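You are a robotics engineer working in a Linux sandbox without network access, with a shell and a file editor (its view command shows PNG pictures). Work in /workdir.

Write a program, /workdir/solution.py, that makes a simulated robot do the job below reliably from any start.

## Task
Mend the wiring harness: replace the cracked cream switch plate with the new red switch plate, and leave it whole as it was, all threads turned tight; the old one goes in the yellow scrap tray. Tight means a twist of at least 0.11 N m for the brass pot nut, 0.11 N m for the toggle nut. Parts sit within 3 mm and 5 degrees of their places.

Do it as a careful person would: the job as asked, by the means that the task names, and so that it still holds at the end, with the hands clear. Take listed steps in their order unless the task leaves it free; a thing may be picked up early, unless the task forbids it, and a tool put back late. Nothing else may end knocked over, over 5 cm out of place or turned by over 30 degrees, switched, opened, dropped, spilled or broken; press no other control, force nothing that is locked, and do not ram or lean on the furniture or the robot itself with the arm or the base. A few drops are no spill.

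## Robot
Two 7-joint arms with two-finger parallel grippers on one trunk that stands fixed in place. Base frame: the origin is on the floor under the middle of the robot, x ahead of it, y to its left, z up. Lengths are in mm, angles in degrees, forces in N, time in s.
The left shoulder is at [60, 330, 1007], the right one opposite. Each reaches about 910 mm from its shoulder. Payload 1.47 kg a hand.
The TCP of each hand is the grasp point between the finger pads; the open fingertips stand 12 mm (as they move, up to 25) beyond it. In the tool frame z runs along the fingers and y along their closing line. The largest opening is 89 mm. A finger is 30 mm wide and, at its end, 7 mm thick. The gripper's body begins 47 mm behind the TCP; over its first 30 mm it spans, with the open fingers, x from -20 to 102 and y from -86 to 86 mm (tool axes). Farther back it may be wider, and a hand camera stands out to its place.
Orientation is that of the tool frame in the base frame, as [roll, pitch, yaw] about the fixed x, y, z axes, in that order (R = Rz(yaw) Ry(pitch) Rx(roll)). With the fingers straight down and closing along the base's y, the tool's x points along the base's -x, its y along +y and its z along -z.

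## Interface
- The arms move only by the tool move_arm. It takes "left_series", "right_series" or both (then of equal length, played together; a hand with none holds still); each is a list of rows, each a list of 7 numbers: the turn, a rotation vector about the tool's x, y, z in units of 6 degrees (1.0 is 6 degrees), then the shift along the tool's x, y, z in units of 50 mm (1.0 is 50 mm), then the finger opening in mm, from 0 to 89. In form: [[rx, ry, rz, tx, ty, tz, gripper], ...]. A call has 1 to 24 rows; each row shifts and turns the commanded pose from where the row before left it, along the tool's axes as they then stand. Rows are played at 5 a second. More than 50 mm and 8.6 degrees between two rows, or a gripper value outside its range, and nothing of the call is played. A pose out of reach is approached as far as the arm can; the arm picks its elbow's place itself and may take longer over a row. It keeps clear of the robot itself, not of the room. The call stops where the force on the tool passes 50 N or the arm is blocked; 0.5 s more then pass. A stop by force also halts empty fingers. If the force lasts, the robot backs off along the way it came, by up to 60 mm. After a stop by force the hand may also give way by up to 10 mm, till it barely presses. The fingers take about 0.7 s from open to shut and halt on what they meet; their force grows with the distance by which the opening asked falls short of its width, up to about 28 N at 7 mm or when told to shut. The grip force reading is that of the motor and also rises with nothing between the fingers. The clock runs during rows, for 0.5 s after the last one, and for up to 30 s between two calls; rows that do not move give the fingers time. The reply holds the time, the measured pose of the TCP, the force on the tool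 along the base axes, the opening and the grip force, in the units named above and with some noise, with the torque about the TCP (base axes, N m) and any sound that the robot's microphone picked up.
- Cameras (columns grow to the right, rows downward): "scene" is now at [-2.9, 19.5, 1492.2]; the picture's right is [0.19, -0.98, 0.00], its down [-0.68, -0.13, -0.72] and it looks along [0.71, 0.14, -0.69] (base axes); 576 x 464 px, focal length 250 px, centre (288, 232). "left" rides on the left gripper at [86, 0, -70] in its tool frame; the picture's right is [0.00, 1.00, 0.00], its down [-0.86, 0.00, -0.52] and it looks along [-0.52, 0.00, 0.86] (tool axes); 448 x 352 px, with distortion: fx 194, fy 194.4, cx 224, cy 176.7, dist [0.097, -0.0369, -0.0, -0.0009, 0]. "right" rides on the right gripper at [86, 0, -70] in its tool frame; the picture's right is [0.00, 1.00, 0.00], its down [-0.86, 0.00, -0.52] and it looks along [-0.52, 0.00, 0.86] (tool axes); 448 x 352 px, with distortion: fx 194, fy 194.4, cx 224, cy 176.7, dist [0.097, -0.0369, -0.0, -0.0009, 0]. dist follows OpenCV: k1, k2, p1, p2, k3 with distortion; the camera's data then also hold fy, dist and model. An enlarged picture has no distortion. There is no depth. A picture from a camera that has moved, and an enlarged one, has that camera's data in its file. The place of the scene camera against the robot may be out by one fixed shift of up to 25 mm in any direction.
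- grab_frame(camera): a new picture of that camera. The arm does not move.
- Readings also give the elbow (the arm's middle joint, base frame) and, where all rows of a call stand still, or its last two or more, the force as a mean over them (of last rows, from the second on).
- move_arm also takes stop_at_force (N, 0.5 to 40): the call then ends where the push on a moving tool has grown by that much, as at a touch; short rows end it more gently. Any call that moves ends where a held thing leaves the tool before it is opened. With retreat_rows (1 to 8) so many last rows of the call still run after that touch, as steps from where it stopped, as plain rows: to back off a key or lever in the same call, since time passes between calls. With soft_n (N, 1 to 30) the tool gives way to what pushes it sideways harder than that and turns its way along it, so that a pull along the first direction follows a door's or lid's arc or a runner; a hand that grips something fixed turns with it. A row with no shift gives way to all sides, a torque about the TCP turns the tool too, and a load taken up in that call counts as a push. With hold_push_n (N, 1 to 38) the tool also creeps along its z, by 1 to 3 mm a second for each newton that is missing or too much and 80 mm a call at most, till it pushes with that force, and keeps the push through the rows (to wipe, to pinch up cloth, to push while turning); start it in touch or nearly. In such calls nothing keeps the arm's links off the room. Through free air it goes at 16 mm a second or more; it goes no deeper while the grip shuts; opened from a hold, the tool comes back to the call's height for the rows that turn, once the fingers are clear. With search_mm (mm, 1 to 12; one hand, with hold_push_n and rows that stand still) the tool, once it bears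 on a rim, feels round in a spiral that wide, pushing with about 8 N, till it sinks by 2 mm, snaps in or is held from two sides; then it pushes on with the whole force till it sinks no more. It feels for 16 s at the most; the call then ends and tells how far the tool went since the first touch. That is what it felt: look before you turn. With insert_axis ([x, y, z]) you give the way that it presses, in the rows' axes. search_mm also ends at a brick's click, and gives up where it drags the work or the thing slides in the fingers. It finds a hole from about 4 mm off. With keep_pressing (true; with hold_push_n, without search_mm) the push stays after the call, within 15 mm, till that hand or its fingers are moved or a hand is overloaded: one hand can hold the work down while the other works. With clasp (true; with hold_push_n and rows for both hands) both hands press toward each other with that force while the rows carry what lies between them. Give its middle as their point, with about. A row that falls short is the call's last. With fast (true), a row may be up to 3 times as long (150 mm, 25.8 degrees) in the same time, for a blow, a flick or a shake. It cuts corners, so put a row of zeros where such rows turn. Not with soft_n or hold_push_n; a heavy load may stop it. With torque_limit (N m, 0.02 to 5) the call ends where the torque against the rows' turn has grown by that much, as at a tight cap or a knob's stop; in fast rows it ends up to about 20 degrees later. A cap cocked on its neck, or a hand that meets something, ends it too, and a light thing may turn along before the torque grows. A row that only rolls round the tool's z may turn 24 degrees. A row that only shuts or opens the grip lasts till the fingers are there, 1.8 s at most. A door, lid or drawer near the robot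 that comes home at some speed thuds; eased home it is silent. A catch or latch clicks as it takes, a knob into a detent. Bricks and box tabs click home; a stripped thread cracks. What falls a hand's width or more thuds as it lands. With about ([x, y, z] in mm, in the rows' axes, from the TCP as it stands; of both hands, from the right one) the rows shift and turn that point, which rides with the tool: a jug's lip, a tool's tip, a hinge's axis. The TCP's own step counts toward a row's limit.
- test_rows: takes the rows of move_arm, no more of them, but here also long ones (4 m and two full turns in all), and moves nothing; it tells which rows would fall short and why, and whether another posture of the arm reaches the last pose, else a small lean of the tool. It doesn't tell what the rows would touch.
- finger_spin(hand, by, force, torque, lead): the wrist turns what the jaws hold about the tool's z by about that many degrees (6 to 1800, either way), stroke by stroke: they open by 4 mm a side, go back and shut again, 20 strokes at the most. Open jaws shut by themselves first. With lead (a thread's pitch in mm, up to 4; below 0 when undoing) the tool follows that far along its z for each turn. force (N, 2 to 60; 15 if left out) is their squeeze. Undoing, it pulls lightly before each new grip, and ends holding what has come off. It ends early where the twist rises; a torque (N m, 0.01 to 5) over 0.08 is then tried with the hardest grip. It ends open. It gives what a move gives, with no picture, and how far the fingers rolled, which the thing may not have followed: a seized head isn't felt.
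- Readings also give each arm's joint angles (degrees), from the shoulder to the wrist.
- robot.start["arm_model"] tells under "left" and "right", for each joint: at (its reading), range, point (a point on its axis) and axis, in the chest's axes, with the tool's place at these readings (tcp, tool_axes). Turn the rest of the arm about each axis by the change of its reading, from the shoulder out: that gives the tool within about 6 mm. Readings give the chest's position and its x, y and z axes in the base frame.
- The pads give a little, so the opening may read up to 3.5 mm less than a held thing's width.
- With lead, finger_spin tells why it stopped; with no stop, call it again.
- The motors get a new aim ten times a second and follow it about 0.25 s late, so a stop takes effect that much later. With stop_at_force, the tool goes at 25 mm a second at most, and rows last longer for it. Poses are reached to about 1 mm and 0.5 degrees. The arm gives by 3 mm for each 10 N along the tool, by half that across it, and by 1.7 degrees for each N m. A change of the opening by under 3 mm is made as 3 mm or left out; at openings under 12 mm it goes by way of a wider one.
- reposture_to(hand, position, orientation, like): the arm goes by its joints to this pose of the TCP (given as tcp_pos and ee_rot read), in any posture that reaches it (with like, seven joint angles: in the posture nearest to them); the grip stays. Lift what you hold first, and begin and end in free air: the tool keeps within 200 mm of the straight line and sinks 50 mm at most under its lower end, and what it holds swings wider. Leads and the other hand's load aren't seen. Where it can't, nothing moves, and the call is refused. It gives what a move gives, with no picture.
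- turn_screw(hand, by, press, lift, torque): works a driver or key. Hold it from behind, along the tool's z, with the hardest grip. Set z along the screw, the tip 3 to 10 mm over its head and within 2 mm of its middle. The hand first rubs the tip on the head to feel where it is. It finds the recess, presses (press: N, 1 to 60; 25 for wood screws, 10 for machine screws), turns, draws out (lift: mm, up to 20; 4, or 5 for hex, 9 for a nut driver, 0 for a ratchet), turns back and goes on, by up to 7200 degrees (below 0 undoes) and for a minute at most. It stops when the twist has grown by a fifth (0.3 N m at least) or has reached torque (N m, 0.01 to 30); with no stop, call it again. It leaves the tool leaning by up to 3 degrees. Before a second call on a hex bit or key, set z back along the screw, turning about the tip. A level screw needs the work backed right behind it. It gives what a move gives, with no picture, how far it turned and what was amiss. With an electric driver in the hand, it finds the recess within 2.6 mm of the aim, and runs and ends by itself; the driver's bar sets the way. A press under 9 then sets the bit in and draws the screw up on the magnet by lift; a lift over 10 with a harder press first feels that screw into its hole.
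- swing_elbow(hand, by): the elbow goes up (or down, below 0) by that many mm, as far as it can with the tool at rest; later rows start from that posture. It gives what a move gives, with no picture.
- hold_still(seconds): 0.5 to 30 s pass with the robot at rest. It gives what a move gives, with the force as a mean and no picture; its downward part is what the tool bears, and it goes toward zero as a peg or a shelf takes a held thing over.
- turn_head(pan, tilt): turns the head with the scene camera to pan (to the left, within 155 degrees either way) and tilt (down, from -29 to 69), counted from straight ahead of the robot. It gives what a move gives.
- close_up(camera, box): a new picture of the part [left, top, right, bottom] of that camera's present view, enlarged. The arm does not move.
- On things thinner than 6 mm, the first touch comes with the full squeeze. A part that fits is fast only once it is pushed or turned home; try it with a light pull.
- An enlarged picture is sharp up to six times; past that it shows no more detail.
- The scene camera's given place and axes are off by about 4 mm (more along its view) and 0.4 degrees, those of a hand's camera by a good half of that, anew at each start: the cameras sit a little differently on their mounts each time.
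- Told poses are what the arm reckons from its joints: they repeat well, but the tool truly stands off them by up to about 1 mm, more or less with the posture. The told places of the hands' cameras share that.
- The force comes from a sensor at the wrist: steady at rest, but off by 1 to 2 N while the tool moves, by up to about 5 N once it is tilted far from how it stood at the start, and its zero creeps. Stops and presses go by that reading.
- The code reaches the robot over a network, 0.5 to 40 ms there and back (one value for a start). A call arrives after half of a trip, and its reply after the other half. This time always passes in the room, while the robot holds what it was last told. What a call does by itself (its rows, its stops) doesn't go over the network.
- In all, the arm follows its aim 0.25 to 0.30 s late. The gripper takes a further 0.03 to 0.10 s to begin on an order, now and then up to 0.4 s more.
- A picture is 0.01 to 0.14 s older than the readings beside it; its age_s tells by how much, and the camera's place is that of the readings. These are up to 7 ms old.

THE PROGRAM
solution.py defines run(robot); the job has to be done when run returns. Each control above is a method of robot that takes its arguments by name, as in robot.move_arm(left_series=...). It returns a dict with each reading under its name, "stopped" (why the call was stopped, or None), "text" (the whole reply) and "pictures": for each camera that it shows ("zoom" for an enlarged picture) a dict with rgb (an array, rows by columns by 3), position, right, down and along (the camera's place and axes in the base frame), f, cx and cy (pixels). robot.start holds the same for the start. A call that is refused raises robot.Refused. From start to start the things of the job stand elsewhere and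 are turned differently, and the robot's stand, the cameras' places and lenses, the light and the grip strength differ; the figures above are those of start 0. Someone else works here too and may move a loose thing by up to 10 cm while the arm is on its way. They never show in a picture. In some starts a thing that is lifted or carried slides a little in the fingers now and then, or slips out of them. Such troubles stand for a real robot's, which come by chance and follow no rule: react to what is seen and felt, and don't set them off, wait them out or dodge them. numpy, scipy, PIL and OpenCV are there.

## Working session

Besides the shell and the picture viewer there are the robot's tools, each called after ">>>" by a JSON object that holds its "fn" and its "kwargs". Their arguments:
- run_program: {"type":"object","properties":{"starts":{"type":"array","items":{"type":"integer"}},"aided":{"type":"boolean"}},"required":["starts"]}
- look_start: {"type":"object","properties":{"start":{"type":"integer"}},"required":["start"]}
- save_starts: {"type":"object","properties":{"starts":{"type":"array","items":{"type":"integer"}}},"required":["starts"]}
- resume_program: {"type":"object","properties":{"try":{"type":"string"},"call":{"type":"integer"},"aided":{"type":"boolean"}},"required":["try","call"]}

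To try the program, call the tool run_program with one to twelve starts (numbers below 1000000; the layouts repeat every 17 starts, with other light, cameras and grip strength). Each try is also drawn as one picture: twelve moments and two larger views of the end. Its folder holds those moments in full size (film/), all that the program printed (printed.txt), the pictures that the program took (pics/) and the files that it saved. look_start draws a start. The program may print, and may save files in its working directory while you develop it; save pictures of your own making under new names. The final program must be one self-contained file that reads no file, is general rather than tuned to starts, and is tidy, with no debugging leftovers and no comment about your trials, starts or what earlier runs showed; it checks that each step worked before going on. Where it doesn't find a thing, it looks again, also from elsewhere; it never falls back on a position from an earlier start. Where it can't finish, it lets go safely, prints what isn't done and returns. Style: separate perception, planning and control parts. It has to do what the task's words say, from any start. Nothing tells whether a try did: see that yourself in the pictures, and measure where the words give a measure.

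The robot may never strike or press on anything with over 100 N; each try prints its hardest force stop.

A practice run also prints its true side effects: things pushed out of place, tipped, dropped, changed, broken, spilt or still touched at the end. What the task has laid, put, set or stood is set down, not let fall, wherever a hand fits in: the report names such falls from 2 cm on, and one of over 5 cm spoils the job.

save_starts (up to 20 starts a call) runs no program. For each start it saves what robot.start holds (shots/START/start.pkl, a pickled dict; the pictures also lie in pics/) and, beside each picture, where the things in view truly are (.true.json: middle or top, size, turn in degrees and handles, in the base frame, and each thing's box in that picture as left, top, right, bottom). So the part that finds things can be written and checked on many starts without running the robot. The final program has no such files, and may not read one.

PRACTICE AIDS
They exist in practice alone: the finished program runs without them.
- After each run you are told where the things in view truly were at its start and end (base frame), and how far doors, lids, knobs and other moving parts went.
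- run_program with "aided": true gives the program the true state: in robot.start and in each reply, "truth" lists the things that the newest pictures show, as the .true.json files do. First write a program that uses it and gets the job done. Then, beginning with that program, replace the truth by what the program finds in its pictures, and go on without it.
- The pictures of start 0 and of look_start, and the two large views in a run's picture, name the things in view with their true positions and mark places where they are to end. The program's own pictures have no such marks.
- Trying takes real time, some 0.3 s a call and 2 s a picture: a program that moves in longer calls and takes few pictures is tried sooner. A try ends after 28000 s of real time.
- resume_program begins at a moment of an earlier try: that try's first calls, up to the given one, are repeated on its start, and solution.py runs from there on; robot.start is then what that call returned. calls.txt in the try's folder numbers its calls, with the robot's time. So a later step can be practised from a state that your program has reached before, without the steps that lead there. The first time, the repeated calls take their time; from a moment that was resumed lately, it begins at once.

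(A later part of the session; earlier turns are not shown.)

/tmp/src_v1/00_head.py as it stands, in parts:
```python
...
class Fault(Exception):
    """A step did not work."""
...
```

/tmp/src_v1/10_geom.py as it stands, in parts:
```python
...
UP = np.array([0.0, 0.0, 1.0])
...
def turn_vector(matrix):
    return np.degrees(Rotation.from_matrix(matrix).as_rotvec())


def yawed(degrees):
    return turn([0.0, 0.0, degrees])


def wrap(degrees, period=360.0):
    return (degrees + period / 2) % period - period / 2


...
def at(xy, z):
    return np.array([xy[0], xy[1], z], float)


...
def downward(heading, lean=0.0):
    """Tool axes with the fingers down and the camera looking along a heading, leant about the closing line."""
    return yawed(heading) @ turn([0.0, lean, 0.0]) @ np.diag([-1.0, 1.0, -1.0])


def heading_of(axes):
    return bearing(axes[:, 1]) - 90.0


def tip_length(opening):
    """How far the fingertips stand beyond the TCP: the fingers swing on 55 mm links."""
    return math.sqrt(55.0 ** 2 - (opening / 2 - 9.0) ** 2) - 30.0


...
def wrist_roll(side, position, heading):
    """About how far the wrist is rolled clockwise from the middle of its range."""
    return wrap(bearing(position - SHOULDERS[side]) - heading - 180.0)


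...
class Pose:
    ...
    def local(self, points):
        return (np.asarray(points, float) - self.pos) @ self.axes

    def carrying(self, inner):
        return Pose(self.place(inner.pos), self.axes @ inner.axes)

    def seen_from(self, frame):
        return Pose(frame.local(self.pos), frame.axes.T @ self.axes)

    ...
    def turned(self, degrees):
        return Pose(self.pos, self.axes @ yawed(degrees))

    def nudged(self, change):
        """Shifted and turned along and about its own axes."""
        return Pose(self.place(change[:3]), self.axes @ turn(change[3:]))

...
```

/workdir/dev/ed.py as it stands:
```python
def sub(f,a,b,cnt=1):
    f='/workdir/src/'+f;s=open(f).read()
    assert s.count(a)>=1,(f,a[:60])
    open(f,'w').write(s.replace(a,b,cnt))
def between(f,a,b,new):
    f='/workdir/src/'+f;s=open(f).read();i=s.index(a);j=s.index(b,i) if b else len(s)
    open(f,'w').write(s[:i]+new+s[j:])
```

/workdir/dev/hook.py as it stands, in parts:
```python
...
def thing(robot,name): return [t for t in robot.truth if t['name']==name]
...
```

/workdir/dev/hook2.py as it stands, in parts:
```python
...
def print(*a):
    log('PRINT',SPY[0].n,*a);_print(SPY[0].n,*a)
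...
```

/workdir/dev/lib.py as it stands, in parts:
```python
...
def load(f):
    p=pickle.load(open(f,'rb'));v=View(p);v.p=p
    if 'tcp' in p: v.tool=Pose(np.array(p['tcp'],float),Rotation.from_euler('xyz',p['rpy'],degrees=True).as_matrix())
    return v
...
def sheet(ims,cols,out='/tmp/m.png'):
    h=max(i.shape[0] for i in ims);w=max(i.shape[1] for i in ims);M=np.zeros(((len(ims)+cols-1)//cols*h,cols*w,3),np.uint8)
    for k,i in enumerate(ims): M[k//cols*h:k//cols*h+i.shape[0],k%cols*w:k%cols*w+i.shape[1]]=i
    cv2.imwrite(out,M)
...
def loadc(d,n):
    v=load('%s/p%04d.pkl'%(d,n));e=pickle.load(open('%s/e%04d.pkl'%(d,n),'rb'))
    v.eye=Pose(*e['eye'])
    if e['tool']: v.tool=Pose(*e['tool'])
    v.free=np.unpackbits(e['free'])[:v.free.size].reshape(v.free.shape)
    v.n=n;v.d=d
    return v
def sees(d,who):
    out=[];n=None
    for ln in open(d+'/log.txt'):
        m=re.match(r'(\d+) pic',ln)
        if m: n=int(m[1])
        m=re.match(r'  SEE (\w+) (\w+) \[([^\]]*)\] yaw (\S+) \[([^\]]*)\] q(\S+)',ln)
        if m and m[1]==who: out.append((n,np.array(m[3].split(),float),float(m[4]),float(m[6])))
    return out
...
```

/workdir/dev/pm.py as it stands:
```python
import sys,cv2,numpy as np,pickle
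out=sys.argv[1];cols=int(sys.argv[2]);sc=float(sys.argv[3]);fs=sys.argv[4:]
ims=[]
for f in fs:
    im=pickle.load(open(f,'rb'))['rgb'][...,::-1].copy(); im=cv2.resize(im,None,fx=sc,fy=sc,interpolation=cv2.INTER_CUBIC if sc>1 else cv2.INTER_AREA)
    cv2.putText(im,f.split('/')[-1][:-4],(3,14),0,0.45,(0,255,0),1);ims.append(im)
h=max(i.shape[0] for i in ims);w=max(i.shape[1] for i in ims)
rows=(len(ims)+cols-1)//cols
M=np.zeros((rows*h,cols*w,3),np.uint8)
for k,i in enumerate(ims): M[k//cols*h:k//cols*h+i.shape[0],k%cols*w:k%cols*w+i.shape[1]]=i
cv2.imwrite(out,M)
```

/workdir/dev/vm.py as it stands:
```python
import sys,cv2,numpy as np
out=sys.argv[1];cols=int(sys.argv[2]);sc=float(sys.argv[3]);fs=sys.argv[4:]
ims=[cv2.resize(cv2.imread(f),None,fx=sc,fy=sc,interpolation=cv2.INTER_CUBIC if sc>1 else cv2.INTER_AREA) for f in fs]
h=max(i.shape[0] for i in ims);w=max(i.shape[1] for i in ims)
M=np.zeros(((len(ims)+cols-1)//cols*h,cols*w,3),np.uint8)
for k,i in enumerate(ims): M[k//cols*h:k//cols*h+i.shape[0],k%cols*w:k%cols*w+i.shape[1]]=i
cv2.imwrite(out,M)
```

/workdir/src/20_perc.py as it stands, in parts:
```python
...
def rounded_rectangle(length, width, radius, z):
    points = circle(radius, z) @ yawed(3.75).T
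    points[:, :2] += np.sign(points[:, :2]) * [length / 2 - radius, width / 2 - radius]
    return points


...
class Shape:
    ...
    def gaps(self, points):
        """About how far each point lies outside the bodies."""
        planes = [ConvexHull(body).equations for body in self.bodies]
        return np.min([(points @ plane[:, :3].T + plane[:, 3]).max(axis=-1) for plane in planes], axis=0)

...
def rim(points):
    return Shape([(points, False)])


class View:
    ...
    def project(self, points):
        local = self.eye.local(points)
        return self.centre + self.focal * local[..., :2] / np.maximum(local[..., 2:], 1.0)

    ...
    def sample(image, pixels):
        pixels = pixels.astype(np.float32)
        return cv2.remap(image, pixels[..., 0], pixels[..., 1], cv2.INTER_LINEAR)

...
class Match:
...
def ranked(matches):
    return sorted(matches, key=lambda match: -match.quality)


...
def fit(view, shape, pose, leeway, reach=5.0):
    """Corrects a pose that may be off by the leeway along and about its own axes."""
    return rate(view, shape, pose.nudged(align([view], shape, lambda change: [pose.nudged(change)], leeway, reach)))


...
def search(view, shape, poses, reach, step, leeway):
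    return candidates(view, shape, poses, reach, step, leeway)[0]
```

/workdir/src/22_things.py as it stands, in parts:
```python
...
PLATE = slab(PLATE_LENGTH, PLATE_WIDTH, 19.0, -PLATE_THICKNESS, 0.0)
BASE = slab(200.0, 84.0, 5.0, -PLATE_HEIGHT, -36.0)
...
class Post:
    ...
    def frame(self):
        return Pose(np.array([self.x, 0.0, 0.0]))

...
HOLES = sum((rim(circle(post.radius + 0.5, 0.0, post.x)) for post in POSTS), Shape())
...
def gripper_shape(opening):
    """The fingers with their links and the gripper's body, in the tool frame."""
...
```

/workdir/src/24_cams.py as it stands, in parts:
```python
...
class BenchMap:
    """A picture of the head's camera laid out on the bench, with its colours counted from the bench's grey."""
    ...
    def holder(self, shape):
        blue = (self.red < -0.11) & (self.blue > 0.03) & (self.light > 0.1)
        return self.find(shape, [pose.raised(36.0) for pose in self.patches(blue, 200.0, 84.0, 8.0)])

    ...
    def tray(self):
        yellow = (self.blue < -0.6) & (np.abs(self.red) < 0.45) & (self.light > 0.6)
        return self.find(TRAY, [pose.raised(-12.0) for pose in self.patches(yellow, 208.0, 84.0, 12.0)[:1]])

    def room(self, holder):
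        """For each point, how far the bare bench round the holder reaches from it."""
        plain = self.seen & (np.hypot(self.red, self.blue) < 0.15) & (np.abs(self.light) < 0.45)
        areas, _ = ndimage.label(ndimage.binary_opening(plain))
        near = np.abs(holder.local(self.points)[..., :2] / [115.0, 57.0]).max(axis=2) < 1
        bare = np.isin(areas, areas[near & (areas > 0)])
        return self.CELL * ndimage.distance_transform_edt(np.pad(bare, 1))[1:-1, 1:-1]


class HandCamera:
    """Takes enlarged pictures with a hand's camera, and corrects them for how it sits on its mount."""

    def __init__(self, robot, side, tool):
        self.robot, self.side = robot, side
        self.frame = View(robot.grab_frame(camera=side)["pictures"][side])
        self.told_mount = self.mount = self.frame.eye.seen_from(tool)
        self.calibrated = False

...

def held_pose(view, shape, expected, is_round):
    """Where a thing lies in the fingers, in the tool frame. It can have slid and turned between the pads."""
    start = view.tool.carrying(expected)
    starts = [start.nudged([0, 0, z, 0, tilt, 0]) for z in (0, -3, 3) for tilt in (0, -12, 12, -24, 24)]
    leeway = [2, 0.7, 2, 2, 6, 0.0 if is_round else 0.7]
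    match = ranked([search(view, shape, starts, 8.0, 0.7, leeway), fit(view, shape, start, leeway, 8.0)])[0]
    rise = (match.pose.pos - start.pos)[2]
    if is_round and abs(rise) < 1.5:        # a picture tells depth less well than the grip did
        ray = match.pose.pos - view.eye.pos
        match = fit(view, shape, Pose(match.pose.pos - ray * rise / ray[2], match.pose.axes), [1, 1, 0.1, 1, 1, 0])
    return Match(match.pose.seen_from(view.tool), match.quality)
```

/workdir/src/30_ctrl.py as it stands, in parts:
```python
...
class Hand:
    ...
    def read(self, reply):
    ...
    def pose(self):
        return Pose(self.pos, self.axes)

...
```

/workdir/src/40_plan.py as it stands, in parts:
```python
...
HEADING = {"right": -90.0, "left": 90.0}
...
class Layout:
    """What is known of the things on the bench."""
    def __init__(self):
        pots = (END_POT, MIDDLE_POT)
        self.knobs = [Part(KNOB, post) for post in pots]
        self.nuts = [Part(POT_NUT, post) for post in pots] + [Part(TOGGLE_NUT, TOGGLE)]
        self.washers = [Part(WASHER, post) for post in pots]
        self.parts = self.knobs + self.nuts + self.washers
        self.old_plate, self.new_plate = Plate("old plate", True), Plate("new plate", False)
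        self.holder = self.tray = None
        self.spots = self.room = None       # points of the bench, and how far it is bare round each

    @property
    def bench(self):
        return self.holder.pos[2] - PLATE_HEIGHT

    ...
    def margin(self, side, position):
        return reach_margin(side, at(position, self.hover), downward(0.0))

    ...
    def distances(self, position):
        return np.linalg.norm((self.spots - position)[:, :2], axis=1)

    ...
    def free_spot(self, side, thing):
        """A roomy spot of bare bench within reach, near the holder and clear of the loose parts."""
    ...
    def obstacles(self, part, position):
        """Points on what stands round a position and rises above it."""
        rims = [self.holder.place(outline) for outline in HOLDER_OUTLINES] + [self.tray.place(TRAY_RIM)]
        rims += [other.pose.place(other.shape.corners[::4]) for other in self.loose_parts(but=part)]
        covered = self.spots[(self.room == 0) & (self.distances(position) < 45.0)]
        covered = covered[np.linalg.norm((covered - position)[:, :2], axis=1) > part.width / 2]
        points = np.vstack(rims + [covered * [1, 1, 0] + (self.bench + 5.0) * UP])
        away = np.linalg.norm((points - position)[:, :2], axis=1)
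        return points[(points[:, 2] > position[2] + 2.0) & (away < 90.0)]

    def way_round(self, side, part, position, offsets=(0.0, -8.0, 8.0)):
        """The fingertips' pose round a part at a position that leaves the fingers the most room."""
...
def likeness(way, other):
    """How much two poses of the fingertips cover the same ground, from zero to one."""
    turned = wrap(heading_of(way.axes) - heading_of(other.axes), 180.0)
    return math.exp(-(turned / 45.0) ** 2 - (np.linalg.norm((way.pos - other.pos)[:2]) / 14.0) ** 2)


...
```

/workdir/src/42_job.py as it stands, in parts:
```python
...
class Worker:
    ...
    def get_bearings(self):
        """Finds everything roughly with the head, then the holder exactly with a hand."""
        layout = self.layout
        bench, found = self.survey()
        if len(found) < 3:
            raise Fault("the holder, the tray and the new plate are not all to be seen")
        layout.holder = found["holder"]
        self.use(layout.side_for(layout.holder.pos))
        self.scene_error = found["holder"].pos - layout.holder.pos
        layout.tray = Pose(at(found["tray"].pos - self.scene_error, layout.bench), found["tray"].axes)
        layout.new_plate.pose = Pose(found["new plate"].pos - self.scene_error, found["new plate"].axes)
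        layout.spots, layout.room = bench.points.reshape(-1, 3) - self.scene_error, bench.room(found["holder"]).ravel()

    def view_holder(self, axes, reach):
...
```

```bash
cd /workdir && ls runs/024_start9/*.pkl | head -3; python3 dev/pm.py /tmp/m.png 2 1.5 runs/024_start9/p0008.pkl runs/024_start17/p0008.pkl runs/024_start18/p0008.pkl runs/024_start9/p0615.pkl 2>&1 | tail -1; grep -m3 "pic scene" runs/024_start9/log.txt runs/024_start17/log.txt runs/024_start18/log.txt
```

```text
runs/024_start9/e0006.pkl
runs/024_start9/e0008.pkl
runs/024_start9/e0010.pkl
FileNotFoundError: [Errno 2] No such file or directory: 'runs/024_start18/p0008.pkl'
runs/024_start9/log.txt:6 pic scene
runs/024_start17/log.txt:6 pic scene
runs/024_start18/log.txt:6 pic scene
```

```bash
cd /workdir && python3 dev/pm.py /tmp/m.png 2 1.4 runs/024_start9/p0006.pkl runs/024_start17/p0006.pkl runs/024_start18/p0006.pkl runs/024_start9/p0615.pkl 2>&1 | tail -1
```

```text
(no output)
```

View /tmp/m.png

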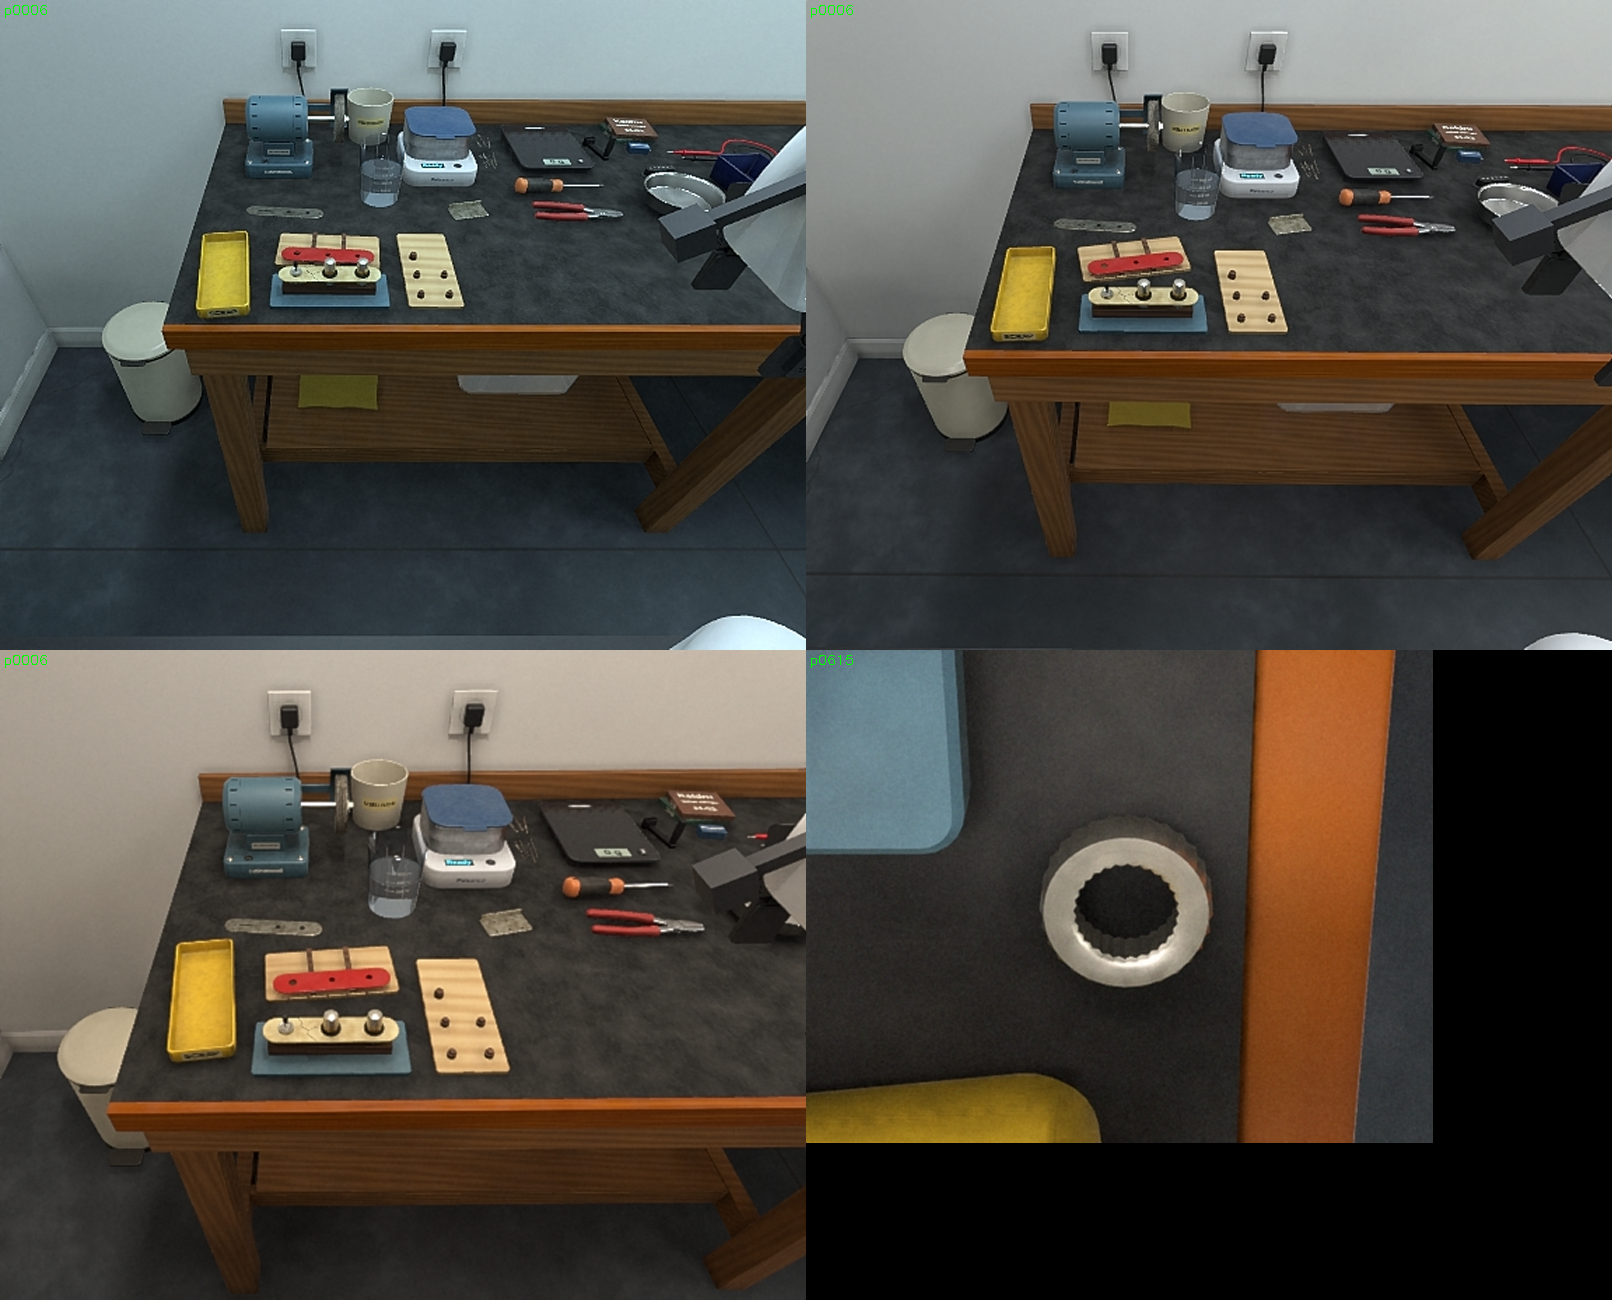

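```bash
cd /workdir && f(){ cut -c1-170 runs/024_start$1/log.txt | awk -v a=$2 -v b=$3 '/^[0-9]+ /{n=$1} n>=a&&n<=b' | sed 's/ {.stop_at_force.: / sf/' ; }; grep STEP runs/024_start9/log.txt | head -8; f 9 246 258; cat > /tmp/t.py <<'E'
exec(open('dev/lib.py').read())
v=load('runs/024_start9/p0006.pkl');b=BenchMap(v);H=b.holder(BASE+PLATE);print(H.pos,b.tray().pos)
room=b.room(H)
P=b.points
m=(P[:,0,0]>520)&(P[:,0,0]<800);n=(P[0,:,1]>-150)&(P[0,:,1]<280)
rgb=v.sample(v.rgb,v.project(P))[m][:,n][::-1,::-1,::-1].astype(np.uint8)
r=cv2.applyColorMap((np.clip(room[m][:,n][::-1,::-1]/30,0,1)*255).astype(np.uint8),cv2.COLORMAP_JET)
sheet([cv2.resize(i,None,fx=5,fy=5,interpolation=cv2.INTER_NEAREST) for i in (rgb,r)],2)
E
python3 /tmp/t.py
```

```text
STEP 2 find the things
STEP 15 take off a knob
STEP 33 take off a knob
STEP 53 take off a brass pot nut
STEP 117 take off a brass pot nut
STEP 182 take off a toggle nut
STEP 257 take off a washer
STEP 280 take off a washer
246 l4 sf8.0} t412 [639.4, 45.7, 1002.1] [179.9, 0.2, 86.3] j7 107.7 F [0.4, -0.1, -0.4] Tz 0.01 op 18.8 27.3
     TRUTH tognut[639,46,985]/17/0
247 l1  t413 [638.8, 45.7, 1007.5] [180.0, 0.2, 86.3] j7 107.8 F [0.5, -0.2, -0.7] Tz 0.01 op 18.8 27.2
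     TRUTH tognut[639,46,990]/17/0
248 l2  t414 [639.0, 45.6, 1007.8] [180.0, 0.2, 86.3] j7 107.8 F [0.3, -0.2, -0.5] Tz 0.0 op 18.8 27.0
249 l24  t419 [579.3, 99.8, 1007.8] [-179.9, -0.1, -89.8] j7 -64.5 F [0.3, 0.0, -0.5] Tz 0.0 op 18.8 26.4
     TRUTH tognut[579,99,990]/-159/1
250 l12 sf5.0} t422 [579.7, 99.9, 949.3] [-180.0, 0.0, -89.8] j7 -64.3 F [0.2, -0.1, -0.3] Tz 0.01 op 18.4 27.1
     TRUTH tognut[579,99,932]/-159/1
251 l7 sf3.0} t424 [579.8, 99.7, 931.0] [-179.9, -0.1, -89.8] j7 -64.2 F [0.4, -0.2, -0.3] Tz 0.0 op 18.4 27.2
     TRUTH tognut[580,99,914]/-159/1
252 l10 sf2.0} t426 [579.7, 99.7, 925.3] [-179.9, 0.0, -89.8] j7 -64.1 F [0.5, -0.3, 0.2] Tz 0.0 op 18.4 27.0
     >> stopped in row 9 (left hand): touch
     TRUTH tognut[580,99,908]/-159/1
253 l1  t427 [579.7, 99.7, 925.3] [-179.9, 0.0, -89.8] j7 -64.1 F [0.4, -0.1, 0.1] Tz 0.0 op 18.4 26.9
254 l1  t428 [578.7, 99.6, 924.9] [179.8, 0.1, -90.3] j7 -64.6 F [-2.3, 0.6, 0.1] Tz -0.07 op 29.1 0.1
     TRUTH drewas[640,-9,946]/-91/0 tognut[580,99,903]/-156/0
255 l3  t429 [579.5, 99.9, 955.4] [-179.9, -0.1, -90.1] j7 -64.6 F [0.2, -0.1, -0.4] Tz 0.01 op 29.6 0.0
256 l3  t430 [579.9, 99.5, 1006.8] [-179.9, -0.1, -90.1] j7 -64.6 F [0.4, 0.0, -0.2] Tz 0.0 op 29.6 0.1
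257 pic left
  SEE sight_part search [579.22  99.06 900.15] yaw 0.0 [0. 0. 0.] q0.94
STEP 257 take off a washer
258 l4  t432 [579.3, 98.9, 1100.4] [-179.9, -0.1, -90.0] j7 -64.5 F [0.3, -0.2, -0.3] Tz 0.0 op 29.6 0.1
[652.79 -11.41 944.19] [694.61 174.72 902.46]
```

View /tmp/m.png

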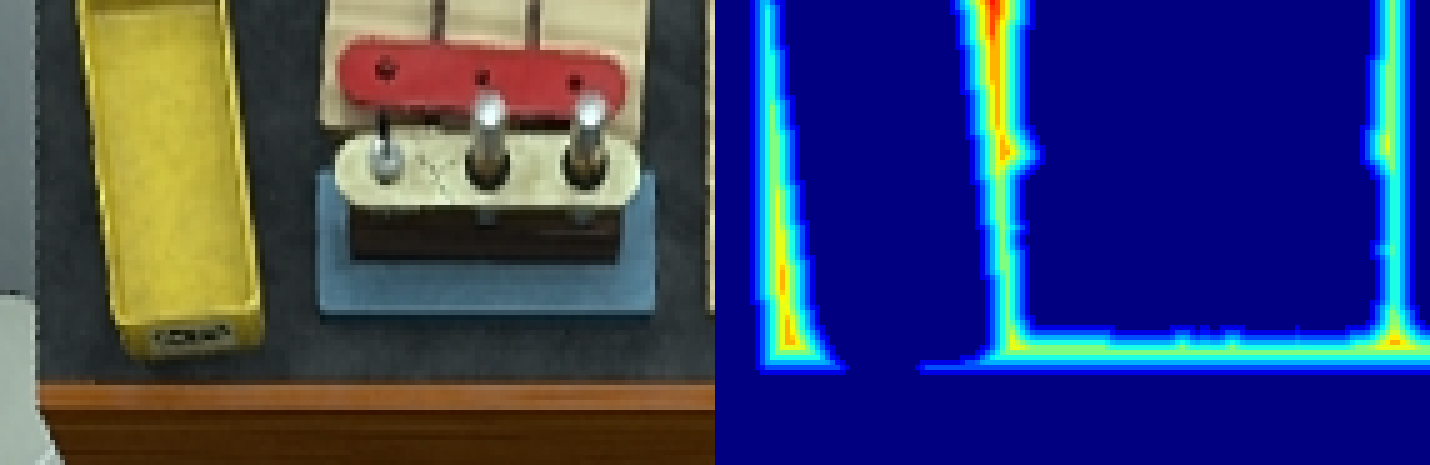

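```bash
cd /workdir && cat > /tmp/t.py <<'E'
exec(open('dev/lib.py').read())
d='runs/024_start9'
ims=[]
for n in (615,624,632):
    v=loadc(d,n);print(n,v.eye.pos)
    xs=np.arange(535,600,0.125);ys=np.arange(75,125,0.125)
    P=np.dstack([*np.meshgrid(xs,ys,indexing='ij'),np.full((len(xs),len(ys)),900.)])
    rgb=v.sample(v.rgb,v.project(P))
    prof=np.median(rgb[:,160:240],axis=1);o=(prof[:,0]-prof[:,2])>50
    print(xs[o].min(),xs[o].max())
    ims.append(np.clip(rgb[::-1,::-1,::-1]*1.5,0,255).astype(np.uint8))
sheet(ims,3)
E
python3 /tmp/t.py
```

```text
615 [ 577.7    14.85 1074.97]
549.875 564.75
624 [ 663.36   98.5  1076.17]
550.5 565.0
632 [ 619.86   25.54 1076.47]
550.125 564.875
```

View /tmp/m.png

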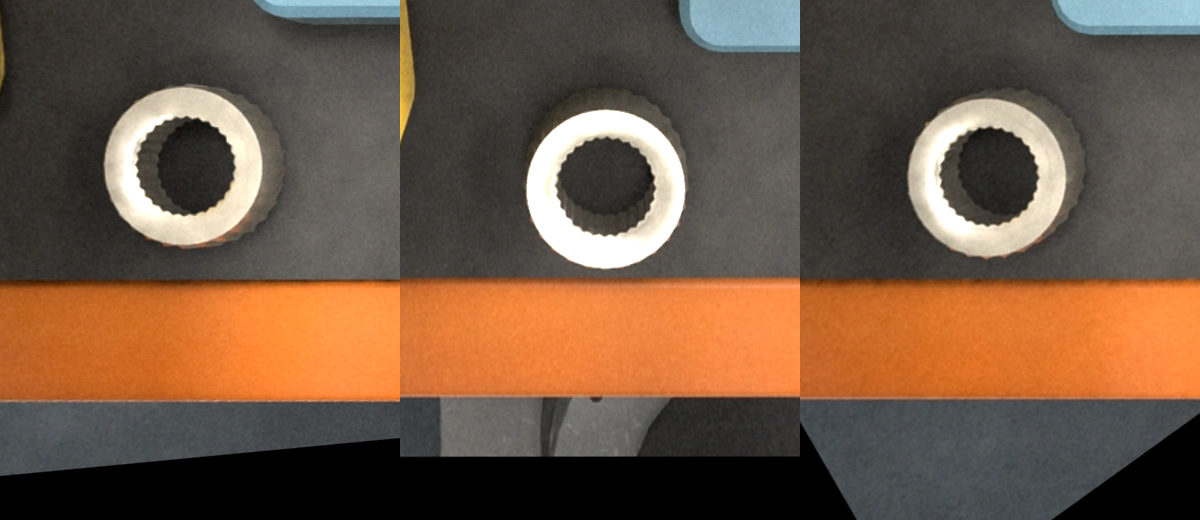

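```bash
cd /workdir && python3 dev/vm.py /tmp/m.png 2 1.6 runs/024_start9/v0537.jpg runs/024_start9/v0542.jpg; grep -h -B1 -A0 "held_pose" runs/024_start*/log.txt | grep held_pose | awk '{print}' | sed 's/  SEE look held_pose //' | tr '\n' ';' | sed 's/yaw [-0-9.]* //g; s/  */ /g' | fold -w 230
```

```text
[ 0.95 0.62 18.8 ] [ 0.16 -0.37 -0.02] q0.94;[-1.11 0.45 20.28] [ -0.14 -18.01 0.09] q0.90;[-0.23 -0.53 23.04] [-5.64 0.17 -0. ] q0.93;[-0.19 -0.35 25.05] [-0.74 -0.36 -0. ] q0.89;[ 0.58 -0.29 23.78] [ 0.68 1.93 -0.06] q0.84;[-0.1
7 -0.42 25.66] [-2.06 -0.27 0. ] q0.77;[ 0.35 -0.32 26.98] [-0.01 0.7 -0. ] q0.86;[-0.38 -0.34 25.86] [-0.26 0.6 -0. ] q0.82;[-0.39 -0.25 25.53] [ 0.29 0.52 -0. ] q0.68;[ 1.13 1.43 20.15] [-0.02 -0.44 -0.35] q0.94;[-8.41 1.02 20.6
2] [ 0.43 -29.15 -0.14] q0.92;[-8. 1.16 20.12] [ 0.53 -29.35 0.05] q0.93;[-8.72 1.1 21.11] [ 0.46 -28.13 -0.08] q0.92;[-0.78 -0.79 25.38] [-3.04 -0.97 0.02] q0.91;[-1.28 -0.8 25.32] [-4.08 -1.17 0.03] q0.92;[-1.42 -1.13 27.37] [-2
.38 0.05 -0. ] q0.81;[-0.15 -0.74 25.77] [-0.25 -0.28 0.03] q0.80;[ 0.35 -0.76 25.54] [-0.51 0.02 -0. ] q0.84;[ 0.58 -0.78 25.7 ] [-0.31 0.47 -0. ] q0.74;[ 0.31 -0.76 25.62] [-0.24 0.45 0. ] q0.73;[-4.14 -0.63 20.32] [ 0.12 -13.77
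 -0.04] q0.93;[-0.96 -0.7 17.55] [-0.92 -0.11 0.17] q0.87;[-0.89 -0.64 17.51] [-2.17 -0.39 0.15] q0.85;[-0.86 -0.48 17.45] [-3.63 -0.33 0.17] q0.86;[-0.42 -0.36 17.43] [-3.63 0.56 -0.49] q0.84;[-2.18 -0.34 17.03] [-3.16 0.15 -0.61
] q0.86;[ 0.55 0.11 18.68] [-0.02 0.41 -0. ] q0.93;[-9.06 -0.09 19. ] [ 0.37 -44.09 0.04] q0.93;[-0.02 -0.53 24.91] [-2.02 0.18 -0. ] q0.91;[-2.98 -0.31 24.45] [ 1.95 0.47 -0. ] q0.89;[ 0.51 -0.4 25.62] [ 0.12 1.01 -0. ] q0.86;[ 0
.62 -0.41 25.57] [0.07 1.59 0.03] q0.79;[ 0.29 -0.4 25.39] [0.51 1.08 0. ] q0.84;[ 1.32 -0.37 25.79] [ 0.65 0.89 -0. ] q0.77;[ 0.69 -0.4 25.76] [ 0.18 0.68 -0. ] q0.73;[-3.69 -0.93 19.17] [ -0.08 -15.36 -0.1 ] q0.91;[-1.33 -0.92 2
0.4 ] [0.35 1.79 0.7 ] q0.87;[-0.69 -0.93 25.24] [-3.91 -1.04 0.03] q0.90;[ 0.02 -1.07 23.28] [-5.93 -0.1 -0. ] q0.89;[-0.21 -0.92 26.01] [-0.51 0.14 -0. ] q0.83;[ 0.37 -0.98 25.76] [-1.79 -0.01 0. ] q0.79;[ 1. -0.88 25.55] [-0.1 
0.49 0.03] q0.85;[ 0.42 -0.9 25.78] [ 0.18 0.37 -0. ] q0.80;[ 0.41 -0.87 25.83] [0.13 0.33 0. ] q0.69;[-2.78 0.23 18.57] [ -0.42 -16.21 0.08] q0.93;[-11.9 0.34 19.93] [ -0.01 -42.25 -0.07] q0.95;[ 0.61 0.07 25.12] [ 1.46 -0.24 -0.
01] q0.93;[-0.23 0.09 25.2 ] [ 2.83 -0.89 -0.02] q0.93;[ 1.16 -0.19 25.85] [-0.78 1.78 0. ] q0.83;[ 0.75 -0.02 25.98] [-0.09 0.08 -0. ] q0.83;[ 1.3 -0.05 25.39] [-0.22 0.56 -0. ] q0.81;[ 0.83 -0.08 25.69] [-0.5 0.73 -0. ] q0.81;[ 
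0.79 0.01 26.02] [0.04 0.62 0. ] q0.79;[-2.71 0.86 20.08] [ -0.18 -14.85 0.14] q0.90;[-10.84 -0.31 18.79] [-68.64 -0.61 166.33] q0.94;[-10.2 -0.37 20.14] [ 46.3 1.14 -173.46] q0.92;[-10.66 -0.36 20.63] [ 44.67 1.14 -173.97] q0.90;
[-11.15 -0.43 21.22] [ 42.75 0.97 -174.46] q0.91;[-10.8 -0.37 20.82] [ 43.4 1.11 -174.13] q0.91;[-10.55 -0.33 20.58] [ 43.72 1.17 -174.06] q0.89;[-12.07 -0.27 21.91] [ 39.71 1.29 -174.9 ] q0.90;[-10.42 -0.28 20.53] [ 44.14 1.61 -1
73.82] q0.92;[-1.62 -0.43 25.29] [-4.36 -0.48 0.03] q0.92;[-1.39 -0.47 25.3 ] [-3.89 -0.81 0.01] q0.93;[ 0.48 -0.72 25.92] [-1.97 2.24 0. ] q0.83;[-2.1 0. 28.83] [ 1.42 7.9 -0.11] q0.74;[-1.63 -0. 27.31] [ 1.38 1.21 -0.19] q0.84;[
 1.15 0.56 25.58] [0.01 0.59 0. ] q0.81;[-0.04 -0.32 25.93] [0.2 0.62 0. ] q0.80;[-0.73 -0.33 26.13] [-0.21 0.62 0. ] q0.71;
```

View /tmp/m.png

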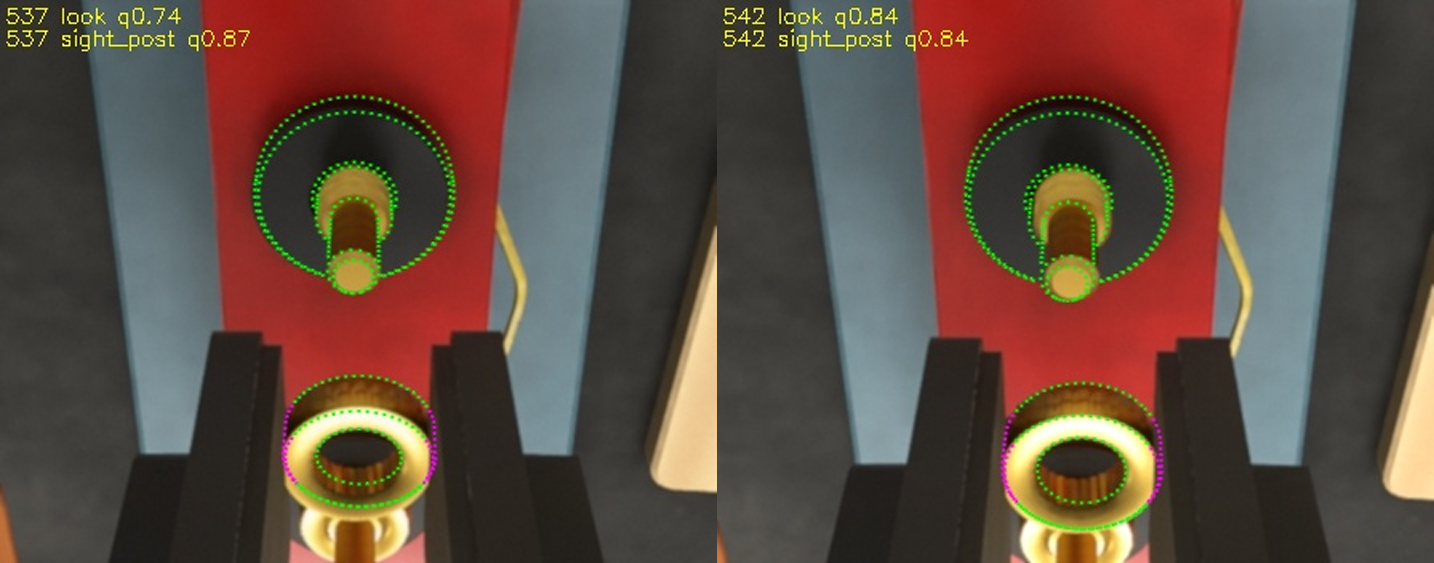

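```bash
cd /workdir && cat > /tmp/t.py <<'E'
exec(open('dev/lib.py').read())
rows=[]
for s in (4,6,9,12,17,19,20):
    d='runs/024_start%d'%s
    for who in ('find_plate','pick_plate'):
        for n,p,yaw,q in sees(d,who):
            if abs(p[2]-917)>5: continue
            v=loadc(d,n)
            for yw in (yaw,):
                P=Pose(at(p,917),yawed(yw))
                out=[]
                for sh in (PLATE+HOLES,rim(rounded_rectangle(170,38,19,0))+HOLES,HOLES):
                    m=search(v,sh,[P],4,0.7,[2,2,0.01,0.01,0.01,1])
                    f=fit(v,sh,m.pose,[2,2,3,0.01,3,1],3)
                    out.append('q%.2f->%.2f z%.1f pitch%5.1f'%(m.quality,f.quality,f.pose.pos[2],turn_vector(yawed(-f.pose.yaw)@f.pose.axes)[1]))
                print(s,n,who[:4],P.local(v.eye.pos).round(),' | '.join(out))
E
python3 /tmp/t.py
```

```text
4 320 find [ 89.  -4. 173.] q0.95->0.95 z917.1 pitch -0.7 | q0.95->0.95 z917.2 pitch -0.7 | q0.94->0.94 z915.8 pitch  0.3
4 323 pick [-89.   3. 116.] q0.94->0.94 z917.4 pitch  0.3 | q0.94->0.94 z917.3 pitch  0.1 | q0.94->0.93 z917.5 pitch  0.4
6 340 find [ -8. 104. 171.] q0.96->0.96 z916.2 pitch  0.1 | q0.98->0.97 z916.8 pitch  0.4 | q0.96->0.95 z916.4 pitch  0.4
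6 343 pick [  0.  -4. 152.] q0.96->0.96 z916.5 pitch  0.5 | q0.96->0.96 z916.5 pitch  0.6 | q0.92->0.92 z915.9 pitch -0.9
9 337 find [-54.  79. 170.] q0.82->0.90 z913.8 pitch -2.1 | q0.94->0.93 z915.4 pitch -0.9 | q0.92->0.90 z916.5 pitch  0.3
9 343 pick [  2.  -4. 151.] q0.95->0.95 z915.9 pitch  0.3 | q0.95->0.95 z915.9 pitch  0.3 | q0.89->0.89 z916.8 pitch  0.2
12 331 find [-70.  14. 171.] q0.94->0.94 z917.2 pitch  1.0 | q0.94->0.94 z917.2 pitch  1.0 | q0.92->0.92 z916.9 pitch  0.8
12 334 pick [-60.   1. 137.] q0.93->0.91 z917.5 pitch  1.0 | q0.93->0.92 z917.5 pitch  0.9 | q0.86->0.86 z917.0 pitch  0.7
17 329 find [-49.  47. 173.] q0.92->0.94 z915.1 pitch -1.1 | q0.93->0.94 z915.8 pitch -0.8 | q0.91->0.91 z916.9 pitch  0.8
17 332 pick [-34.  -0. 150.] q0.94->0.94 z916.8 pitch -1.4 | q0.94->0.93 z916.8 pitch -1.3 | q0.90->0.91 z916.7 pitch -0.2
19 319 find [ 82.  -2. 167.] q0.95->0.94 z916.3 pitch  0.5 | q0.95->0.94 z916.3 pitch  0.5 | q0.93->0.92 z915.4 pitch  0.6
19 323 pick [-83.  -0. 109.] q0.92->0.92 z917.2 pitch  0.0 | q0.92->0.92 z917.2 pitch -0.0 | q0.92->0.90 z917.7 pitch  0.6
20 330 find [-63.  54. 168.] q0.92->0.93 z915.2 pitch -0.6 | q0.93->0.93 z916.9 pitch  1.1 | q0.89->0.89 z916.9 pitch  0.7
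20 333 pick [ -5.   2. 152.] q0.94->0.93 z917.6 pitch -1.0 | q0.94->0.93 z917.6 pitch -1.0 | q0.87->0.87 z915.8 pitch -1.0
```

```bash
cd /workdir && cat dev/ed.py dev/mock.py | head -60; cat > /tmp/e.py <<'E'
exec(open('dev/ed.py').read())
# --- bench map: things on the bench only
between('src/24_cams.py','    def room(self, holder):','class HandCamera','''    def floor_plan(self, holder):
        """For each point: how far the bare bench round the holder reaches from it, and whether a thing covers it."""
        plain = self.seen & (np.hypot(self.red, self.blue) < 0.15) & (np.abs(self.light) < 0.45)
        areas, _ = ndimage.label(ndimage.binary_opening(plain))
        near = np.abs(holder.local(self.points)[..., :2] / [115.0, 57.0]).max(axis=2) < 1
        bare = np.isin(areas, areas[near & (areas > 0)])
        room = self.CELL * ndimage.distance_transform_edt(np.pad(bare, 1))[1:-1, 1:-1]
        behind_front_edge = np.maximum.accumulate(bare, axis=0)
        return room.ravel(), (behind_front_edge & ~bare).ravel()


''')
s=open('src/24_cams.py').read()
s=s[:s.index('def held_pose')]+'''def steadied(view, shape, match, expected, is_round):
    """A picture tells depth and tilt poorly: where a match is close to the expected ones, these are taken instead."""
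    rise, ray = (match.pose.pos - expected.pos)[2], match.pose.pos - view.eye.pos
    position = match.pose.pos - ray * rise / ray[2]
    if is_round and abs(rise) < 1.5:
        return fit(view, shape, Pose(position, match.pose.axes), [1, 1, 0.1, 1, 1, 0])
    if not is_round and abs(rise) < 3.5 and match.pose.seen_from(expected).tilt < 4.0:
        axes = yawed(match.pose.yaw - expected.yaw) @ expected.axes
        return fit(view, shape, Pose(position, axes), [1, 1, 0, 0, 0, 0.5])
    return match


def held_pose(view, shape, taken, is_round):
    """Where a thing lies in the fingers, in the tool frame. Since it was taken it can have slid and turned."""
    start, spin = view.tool.carrying(taken), 0.0 if is_round else 0.7
    starts = [start.nudged([0, 0, z, 0, tilt, 0]) for z in (3, 0, -3, -7) for tilt in (0, -12, 12, -24, 24)]
    unmoved = search(view, shape, [start], 4.0, 0.5, [1, 0.7, 0, 2, 0, spin]).pose
    leeway = [2, 0.7, 2, 2, 6, spin]
    match = ranked([search(view, shape, starts, 8.0, 0.7, leeway), fit(view, shape, unmoved, leeway, 3.0)])[0]
    match = steadied(view, shape, match, start, is_round)
    return Match(match.pose.seen_from(view.tool), match.quality)
'''
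open('src/24_cams.py','w').write(s)
sub('src/40_plan.py','''        self.spots = self.room = None       # points of the bench, and how far it is bare round each
''','''        self.spots = self.room = None       # points of the bench, and how far it is bare round each
        self.covered = None                 # which of them lie under a thing
''')
sub('src/40_plan.py','self.spots[(self.room == 0) & (self.distances(position) < 45.0)]','self.spots[self.covered & (self.distances(position) < 45.0)]')
sub('src/42_job.py','''        layout.spots, layout.room = bench.points.reshape(-1, 3) - self.scene_error, bench.room(found["holder"]).ravel()
''','''        layout.spots = bench.points.reshape(-1, 3) - self.scene_error
        layout.room, layout.covered = bench.floor_plan(found["holder"])
''')
E
python3 /tmp/e.py; cat > /tmp/t.py <<'E'
exec(open('dev/lib.py').read());exec(open('src/40_plan.py').read())
v=load('runs/024_start9/p0006.pkl');b=BenchMap(v);H=b.holder(BASE+PLATE)
L=Layout();L.holder=Pose(np.array([640,-10,944.]),yawed(90));e=H.pos-L.holder.pos
T=b.tray();L.tray=Pose(at(T.pos-e,900),T.axes);L.spots=b.points.reshape(-1,3)-e;L.room,L.covered=b.floor_plan(H)
p=L.nuts[2];s=L.free_spot('left',p);print(s,L.tray.pos,L.tray.yaw)
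for off in ([0.],(0.,-8.,8.)):
    w=L.way_round('left',p,s,off);op=p.width+10
    print(w.pos,heading_of(w.axes),gripper_shape(op).gaps(w.local(L.obstacles(p,s))+tip_length(op)*UP).min())
E
python3 /tmp/t.py
```

```text
def sub(f,a,b,cnt=1):
    f='/workdir/src/'+f;s=open(f).read()
    assert s.count(a)>=1,(f,a[:60])
    open(f,'w').write(s.replace(a,b,cnt))
def between(f,a,b,new):
    f='/workdir/src/'+f;s=open(f).read();i=s.index(a);j=s.index(b,i) if b else len(s)
    open(f,'w').write(s[:i]+new+s[j:])
import sys,pickle,json,runpy,os,numpy as np,math
from scipy.spatial.transform import Rotation as Rot
class Refused(Exception):pass
class Mock:
    Refused=Refused
    def __init__(s,n):
        s.start=pickle.load(open(f'/workdir/shots/{n}/start.pkl','rb'))
        s.start['truth']=json.load(open(f'/workdir/shots/{n}/pics/000_scene.true.json'))['things']
        s.st={k:v for k,v in s.start.items() if k not in('pictures',)};s.st['pictures']={};s.st['text']='';s.t=0
    def move_arm(s,left_series=None,right_series=None,**kw):
        s.st['stopped']=None
        for h,rows in(('left',left_series),('right',right_series)):
            if not rows:continue
            assert 1<=len(rows)<=24
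            p=np.array(s.st[h+'_tcp_pos']);R=Rot.from_euler('xyz',s.st[h+'_ee_rot'],degrees=True).as_matrix();j=list(s.st[h+'_joint angles'])
            sh=np.array([60,330 if h=='left' else -330]);b0=math.degrees(math.atan2(*(p[:2]-sh)[::-1]));sg=1 if h=='right' else -1
            for i,r in enumerate(rows):
                rv=np.array(r[:3])*6;t=np.array(r[3:6])*50
                if np.linalg.norm(t)>50 or np.linalg.norm(rv)>(24 if np.abs(rv[:2]).max()<1e-6 else 8.6) or not 0<=r[6]<=89: raise Refused(str(r))
                p=p+R@t;R=R@Rot.from_rotvec(np.radians(rv)).as_matrix();j[6]+=sg*rv[2]
                s.st[h+'_opening']=r[6] or 17;s.st[h+'_finger_force']=0 if r[6] else 28;s.st['clock']+=.2
                if 'stop_at_force' in kw and i>=len(rows)//2: s.st['stopped']='touch';break
            j[6]+=sg*(math.degrees(math.atan2(*(p[:2]-sh)[::-1]))-b0)
            if abs(j[6])>175: print('J7',h,j[6])
            s.st[h+'_tcp_pos']=[float(x) for x in p.round(2)];s.st[h+'_ee_rot']=[float(x) for x in Rot.from_matrix(R).as_euler('xyz',degrees=True).round(3)];s.st[h+'_joint angles']=[float(x) for x in j];s.st['clock']+=.5
        return dict(s.st)
    def reposture_to(s,hand,position,orientation,like):
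        s.st[hand+'_tcp_pos']=position;s.st[hand+'_ee_rot']=orientation;s.st['clock']+=.75;s.st['stopped']=None;return dict(s.st)
    def close_up(s,**kw): return dict(pictures={'zoom':s.start['pictures'][kw['camera']]},text='',stopped=None)
    def __getattr__(s,n): return lambda **kw: dict(s.st)
os.makedirs('/tmp/mock',exist_ok=True);os.chdir('/tmp/mock')
m=Mock(int(sys.argv[1]));runpy.run_path('/workdir/solution.py')['run'](m);print('mock ok',m.st['clock'])Traceback (most recent call last):
  File "/tmp/e.py", line 3, in <module>
    between('src/24_cams.py','    def room(self, holder):','class HandCamera','''    def floor_plan(self, holder):
    ~~~~~~~^^^^^^^^^^^^^^^^^^^^^^^^^^^^^^^^^^^^^^^^^^^^^^^^^^^^^^^^^^^^^^^^^^^^^^^^^^^^^^^^^^^^^^^^^^^^^^^^^^^^^^^
            """For each point: how far the bare bench round the holder reaches from it, and whether a thing covers it."""
            ^^^^^^^^^^^^^^^^^^^^^^^^^^^^^^^^^^^^^^^^^^^^^^^^^^^^^^^^^^^^^^^^^^^^^^^^^^^^^^^^^^^^^^^^^^^^^^^^^^^^^^^^^^^^^
    ...<8 lines>...
    
    
    ''')
    ^^^^
  File "<string>", line 6, in between
FileNotFoundError: [Errno 2] No such file or directory: '/workdir/src/src/24_cams.py'
Traceback (most recent call last):
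  File "/tmp/t.py", line 4, in <module>
    T=b.tray();L.tray=Pose(at(T.pos-e,900),T.axes);L.spots=b.points.reshape(-1,3)-e;L.room,L.covered=b.floor_plan(H)
                                                                                                     ^^^^^^^^^^^^
AttributeError: 'BenchMap' object has no attribute 'floor_plan'
```

```bash
cd /workdir && cp -r src /tmp/src_024 && sed -i "s#f='/workdir/src/'+f;#f='/workdir/src/'+f.replace('src/','');#" dev/ed.py && python3 /tmp/e.py && python3 /tmp/t.py
```

```text
[579.21 100.41 900.  ] [681.82 176.14 900.  ] 6.39852496804769
[579.21 100.41 900.  ] 90.0 -3.5000000000000036
[579.21 100.41 900.  ] 90.0 -3.5000000000000036
```

```bash
cd /workdir && cat > /tmp/e.py <<'E'
exec(open('dev/ed.py').read())
between('40_plan.py','        for spot in self.spots[usable][np.argsort','    def obstacles','''        spots = (at(spot, self.bench) for spot in self.spots[usable][np.argsort(-merit[usable])]
                 if min(self.margin(side, spot), self.margin(later_side, spot)) > 15.0)
        spots = list(itertools.islice(spots, 200))
        if not spots:
            raise Fault(f"there is no room for the {thing.name}")
        return next((spot for spot in spots if self.ways_round(side, thing, spot, [0.0])[1].max() > 2.5), spots[0])

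''')
between('40_plan.py','    def way_round(self','def likeness','''    def ways_round(self, side, part, position, offsets):
        """Poses of the fingertips round a part at a position, and the room that each leaves them."""
        opening, points = part.width + 10.0, self.obstacles(part, position)
        headings = HEADING[side] + wrap(self.holder.yaw - HEADING[side], 30.0) + np.arange(-180.0, 180.0, 30.0)
        ways = [Pose(position, downward(heading)).nudged([offset, 0, 0, 0, 0, 0])
                for heading in headings for offset in offsets
                if abs(wrist_roll(side, position, heading)) < 150.0]
        local = np.array([way.local(points) for way in ways]) + tip_length(opening) * UP
        return ways, gripper_shape(opening).gaps(local).min(axis=1, initial=6.0)

    def way_round(self, side, part, position, offsets=(0.0, -8.0, 8.0)):
        """The best of these poses: roomy, plain, and unlike any in which the hand met something."""
        ways, merits = self.ways_round(side, part, position, offsets)
        for k, way in enumerate(ways):
            merits[k] -= abs(wrap(heading_of(way.axes) - HEADING[side])) / 90 + np.linalg.norm(way.pos - position) / 4
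            merits[k] -= 4 * sum(likeness(way, other) for other in part.blocked)
        return ways[merits.argmax()]


''')
E
python3 /tmp/e.py; time python3 /tmp/t.py
```

```text
[576.21  79.41 900.  ] [681.82 176.14 900.  ] 6.39852496804769
[576.21  79.41 900.  ] -180.0 2.5000000000000018
[568.21  79.41 900.  ] -180.0 6.000908002436034
real	0m2.251s
user	0m2.305s
sys	0m0.120s
```

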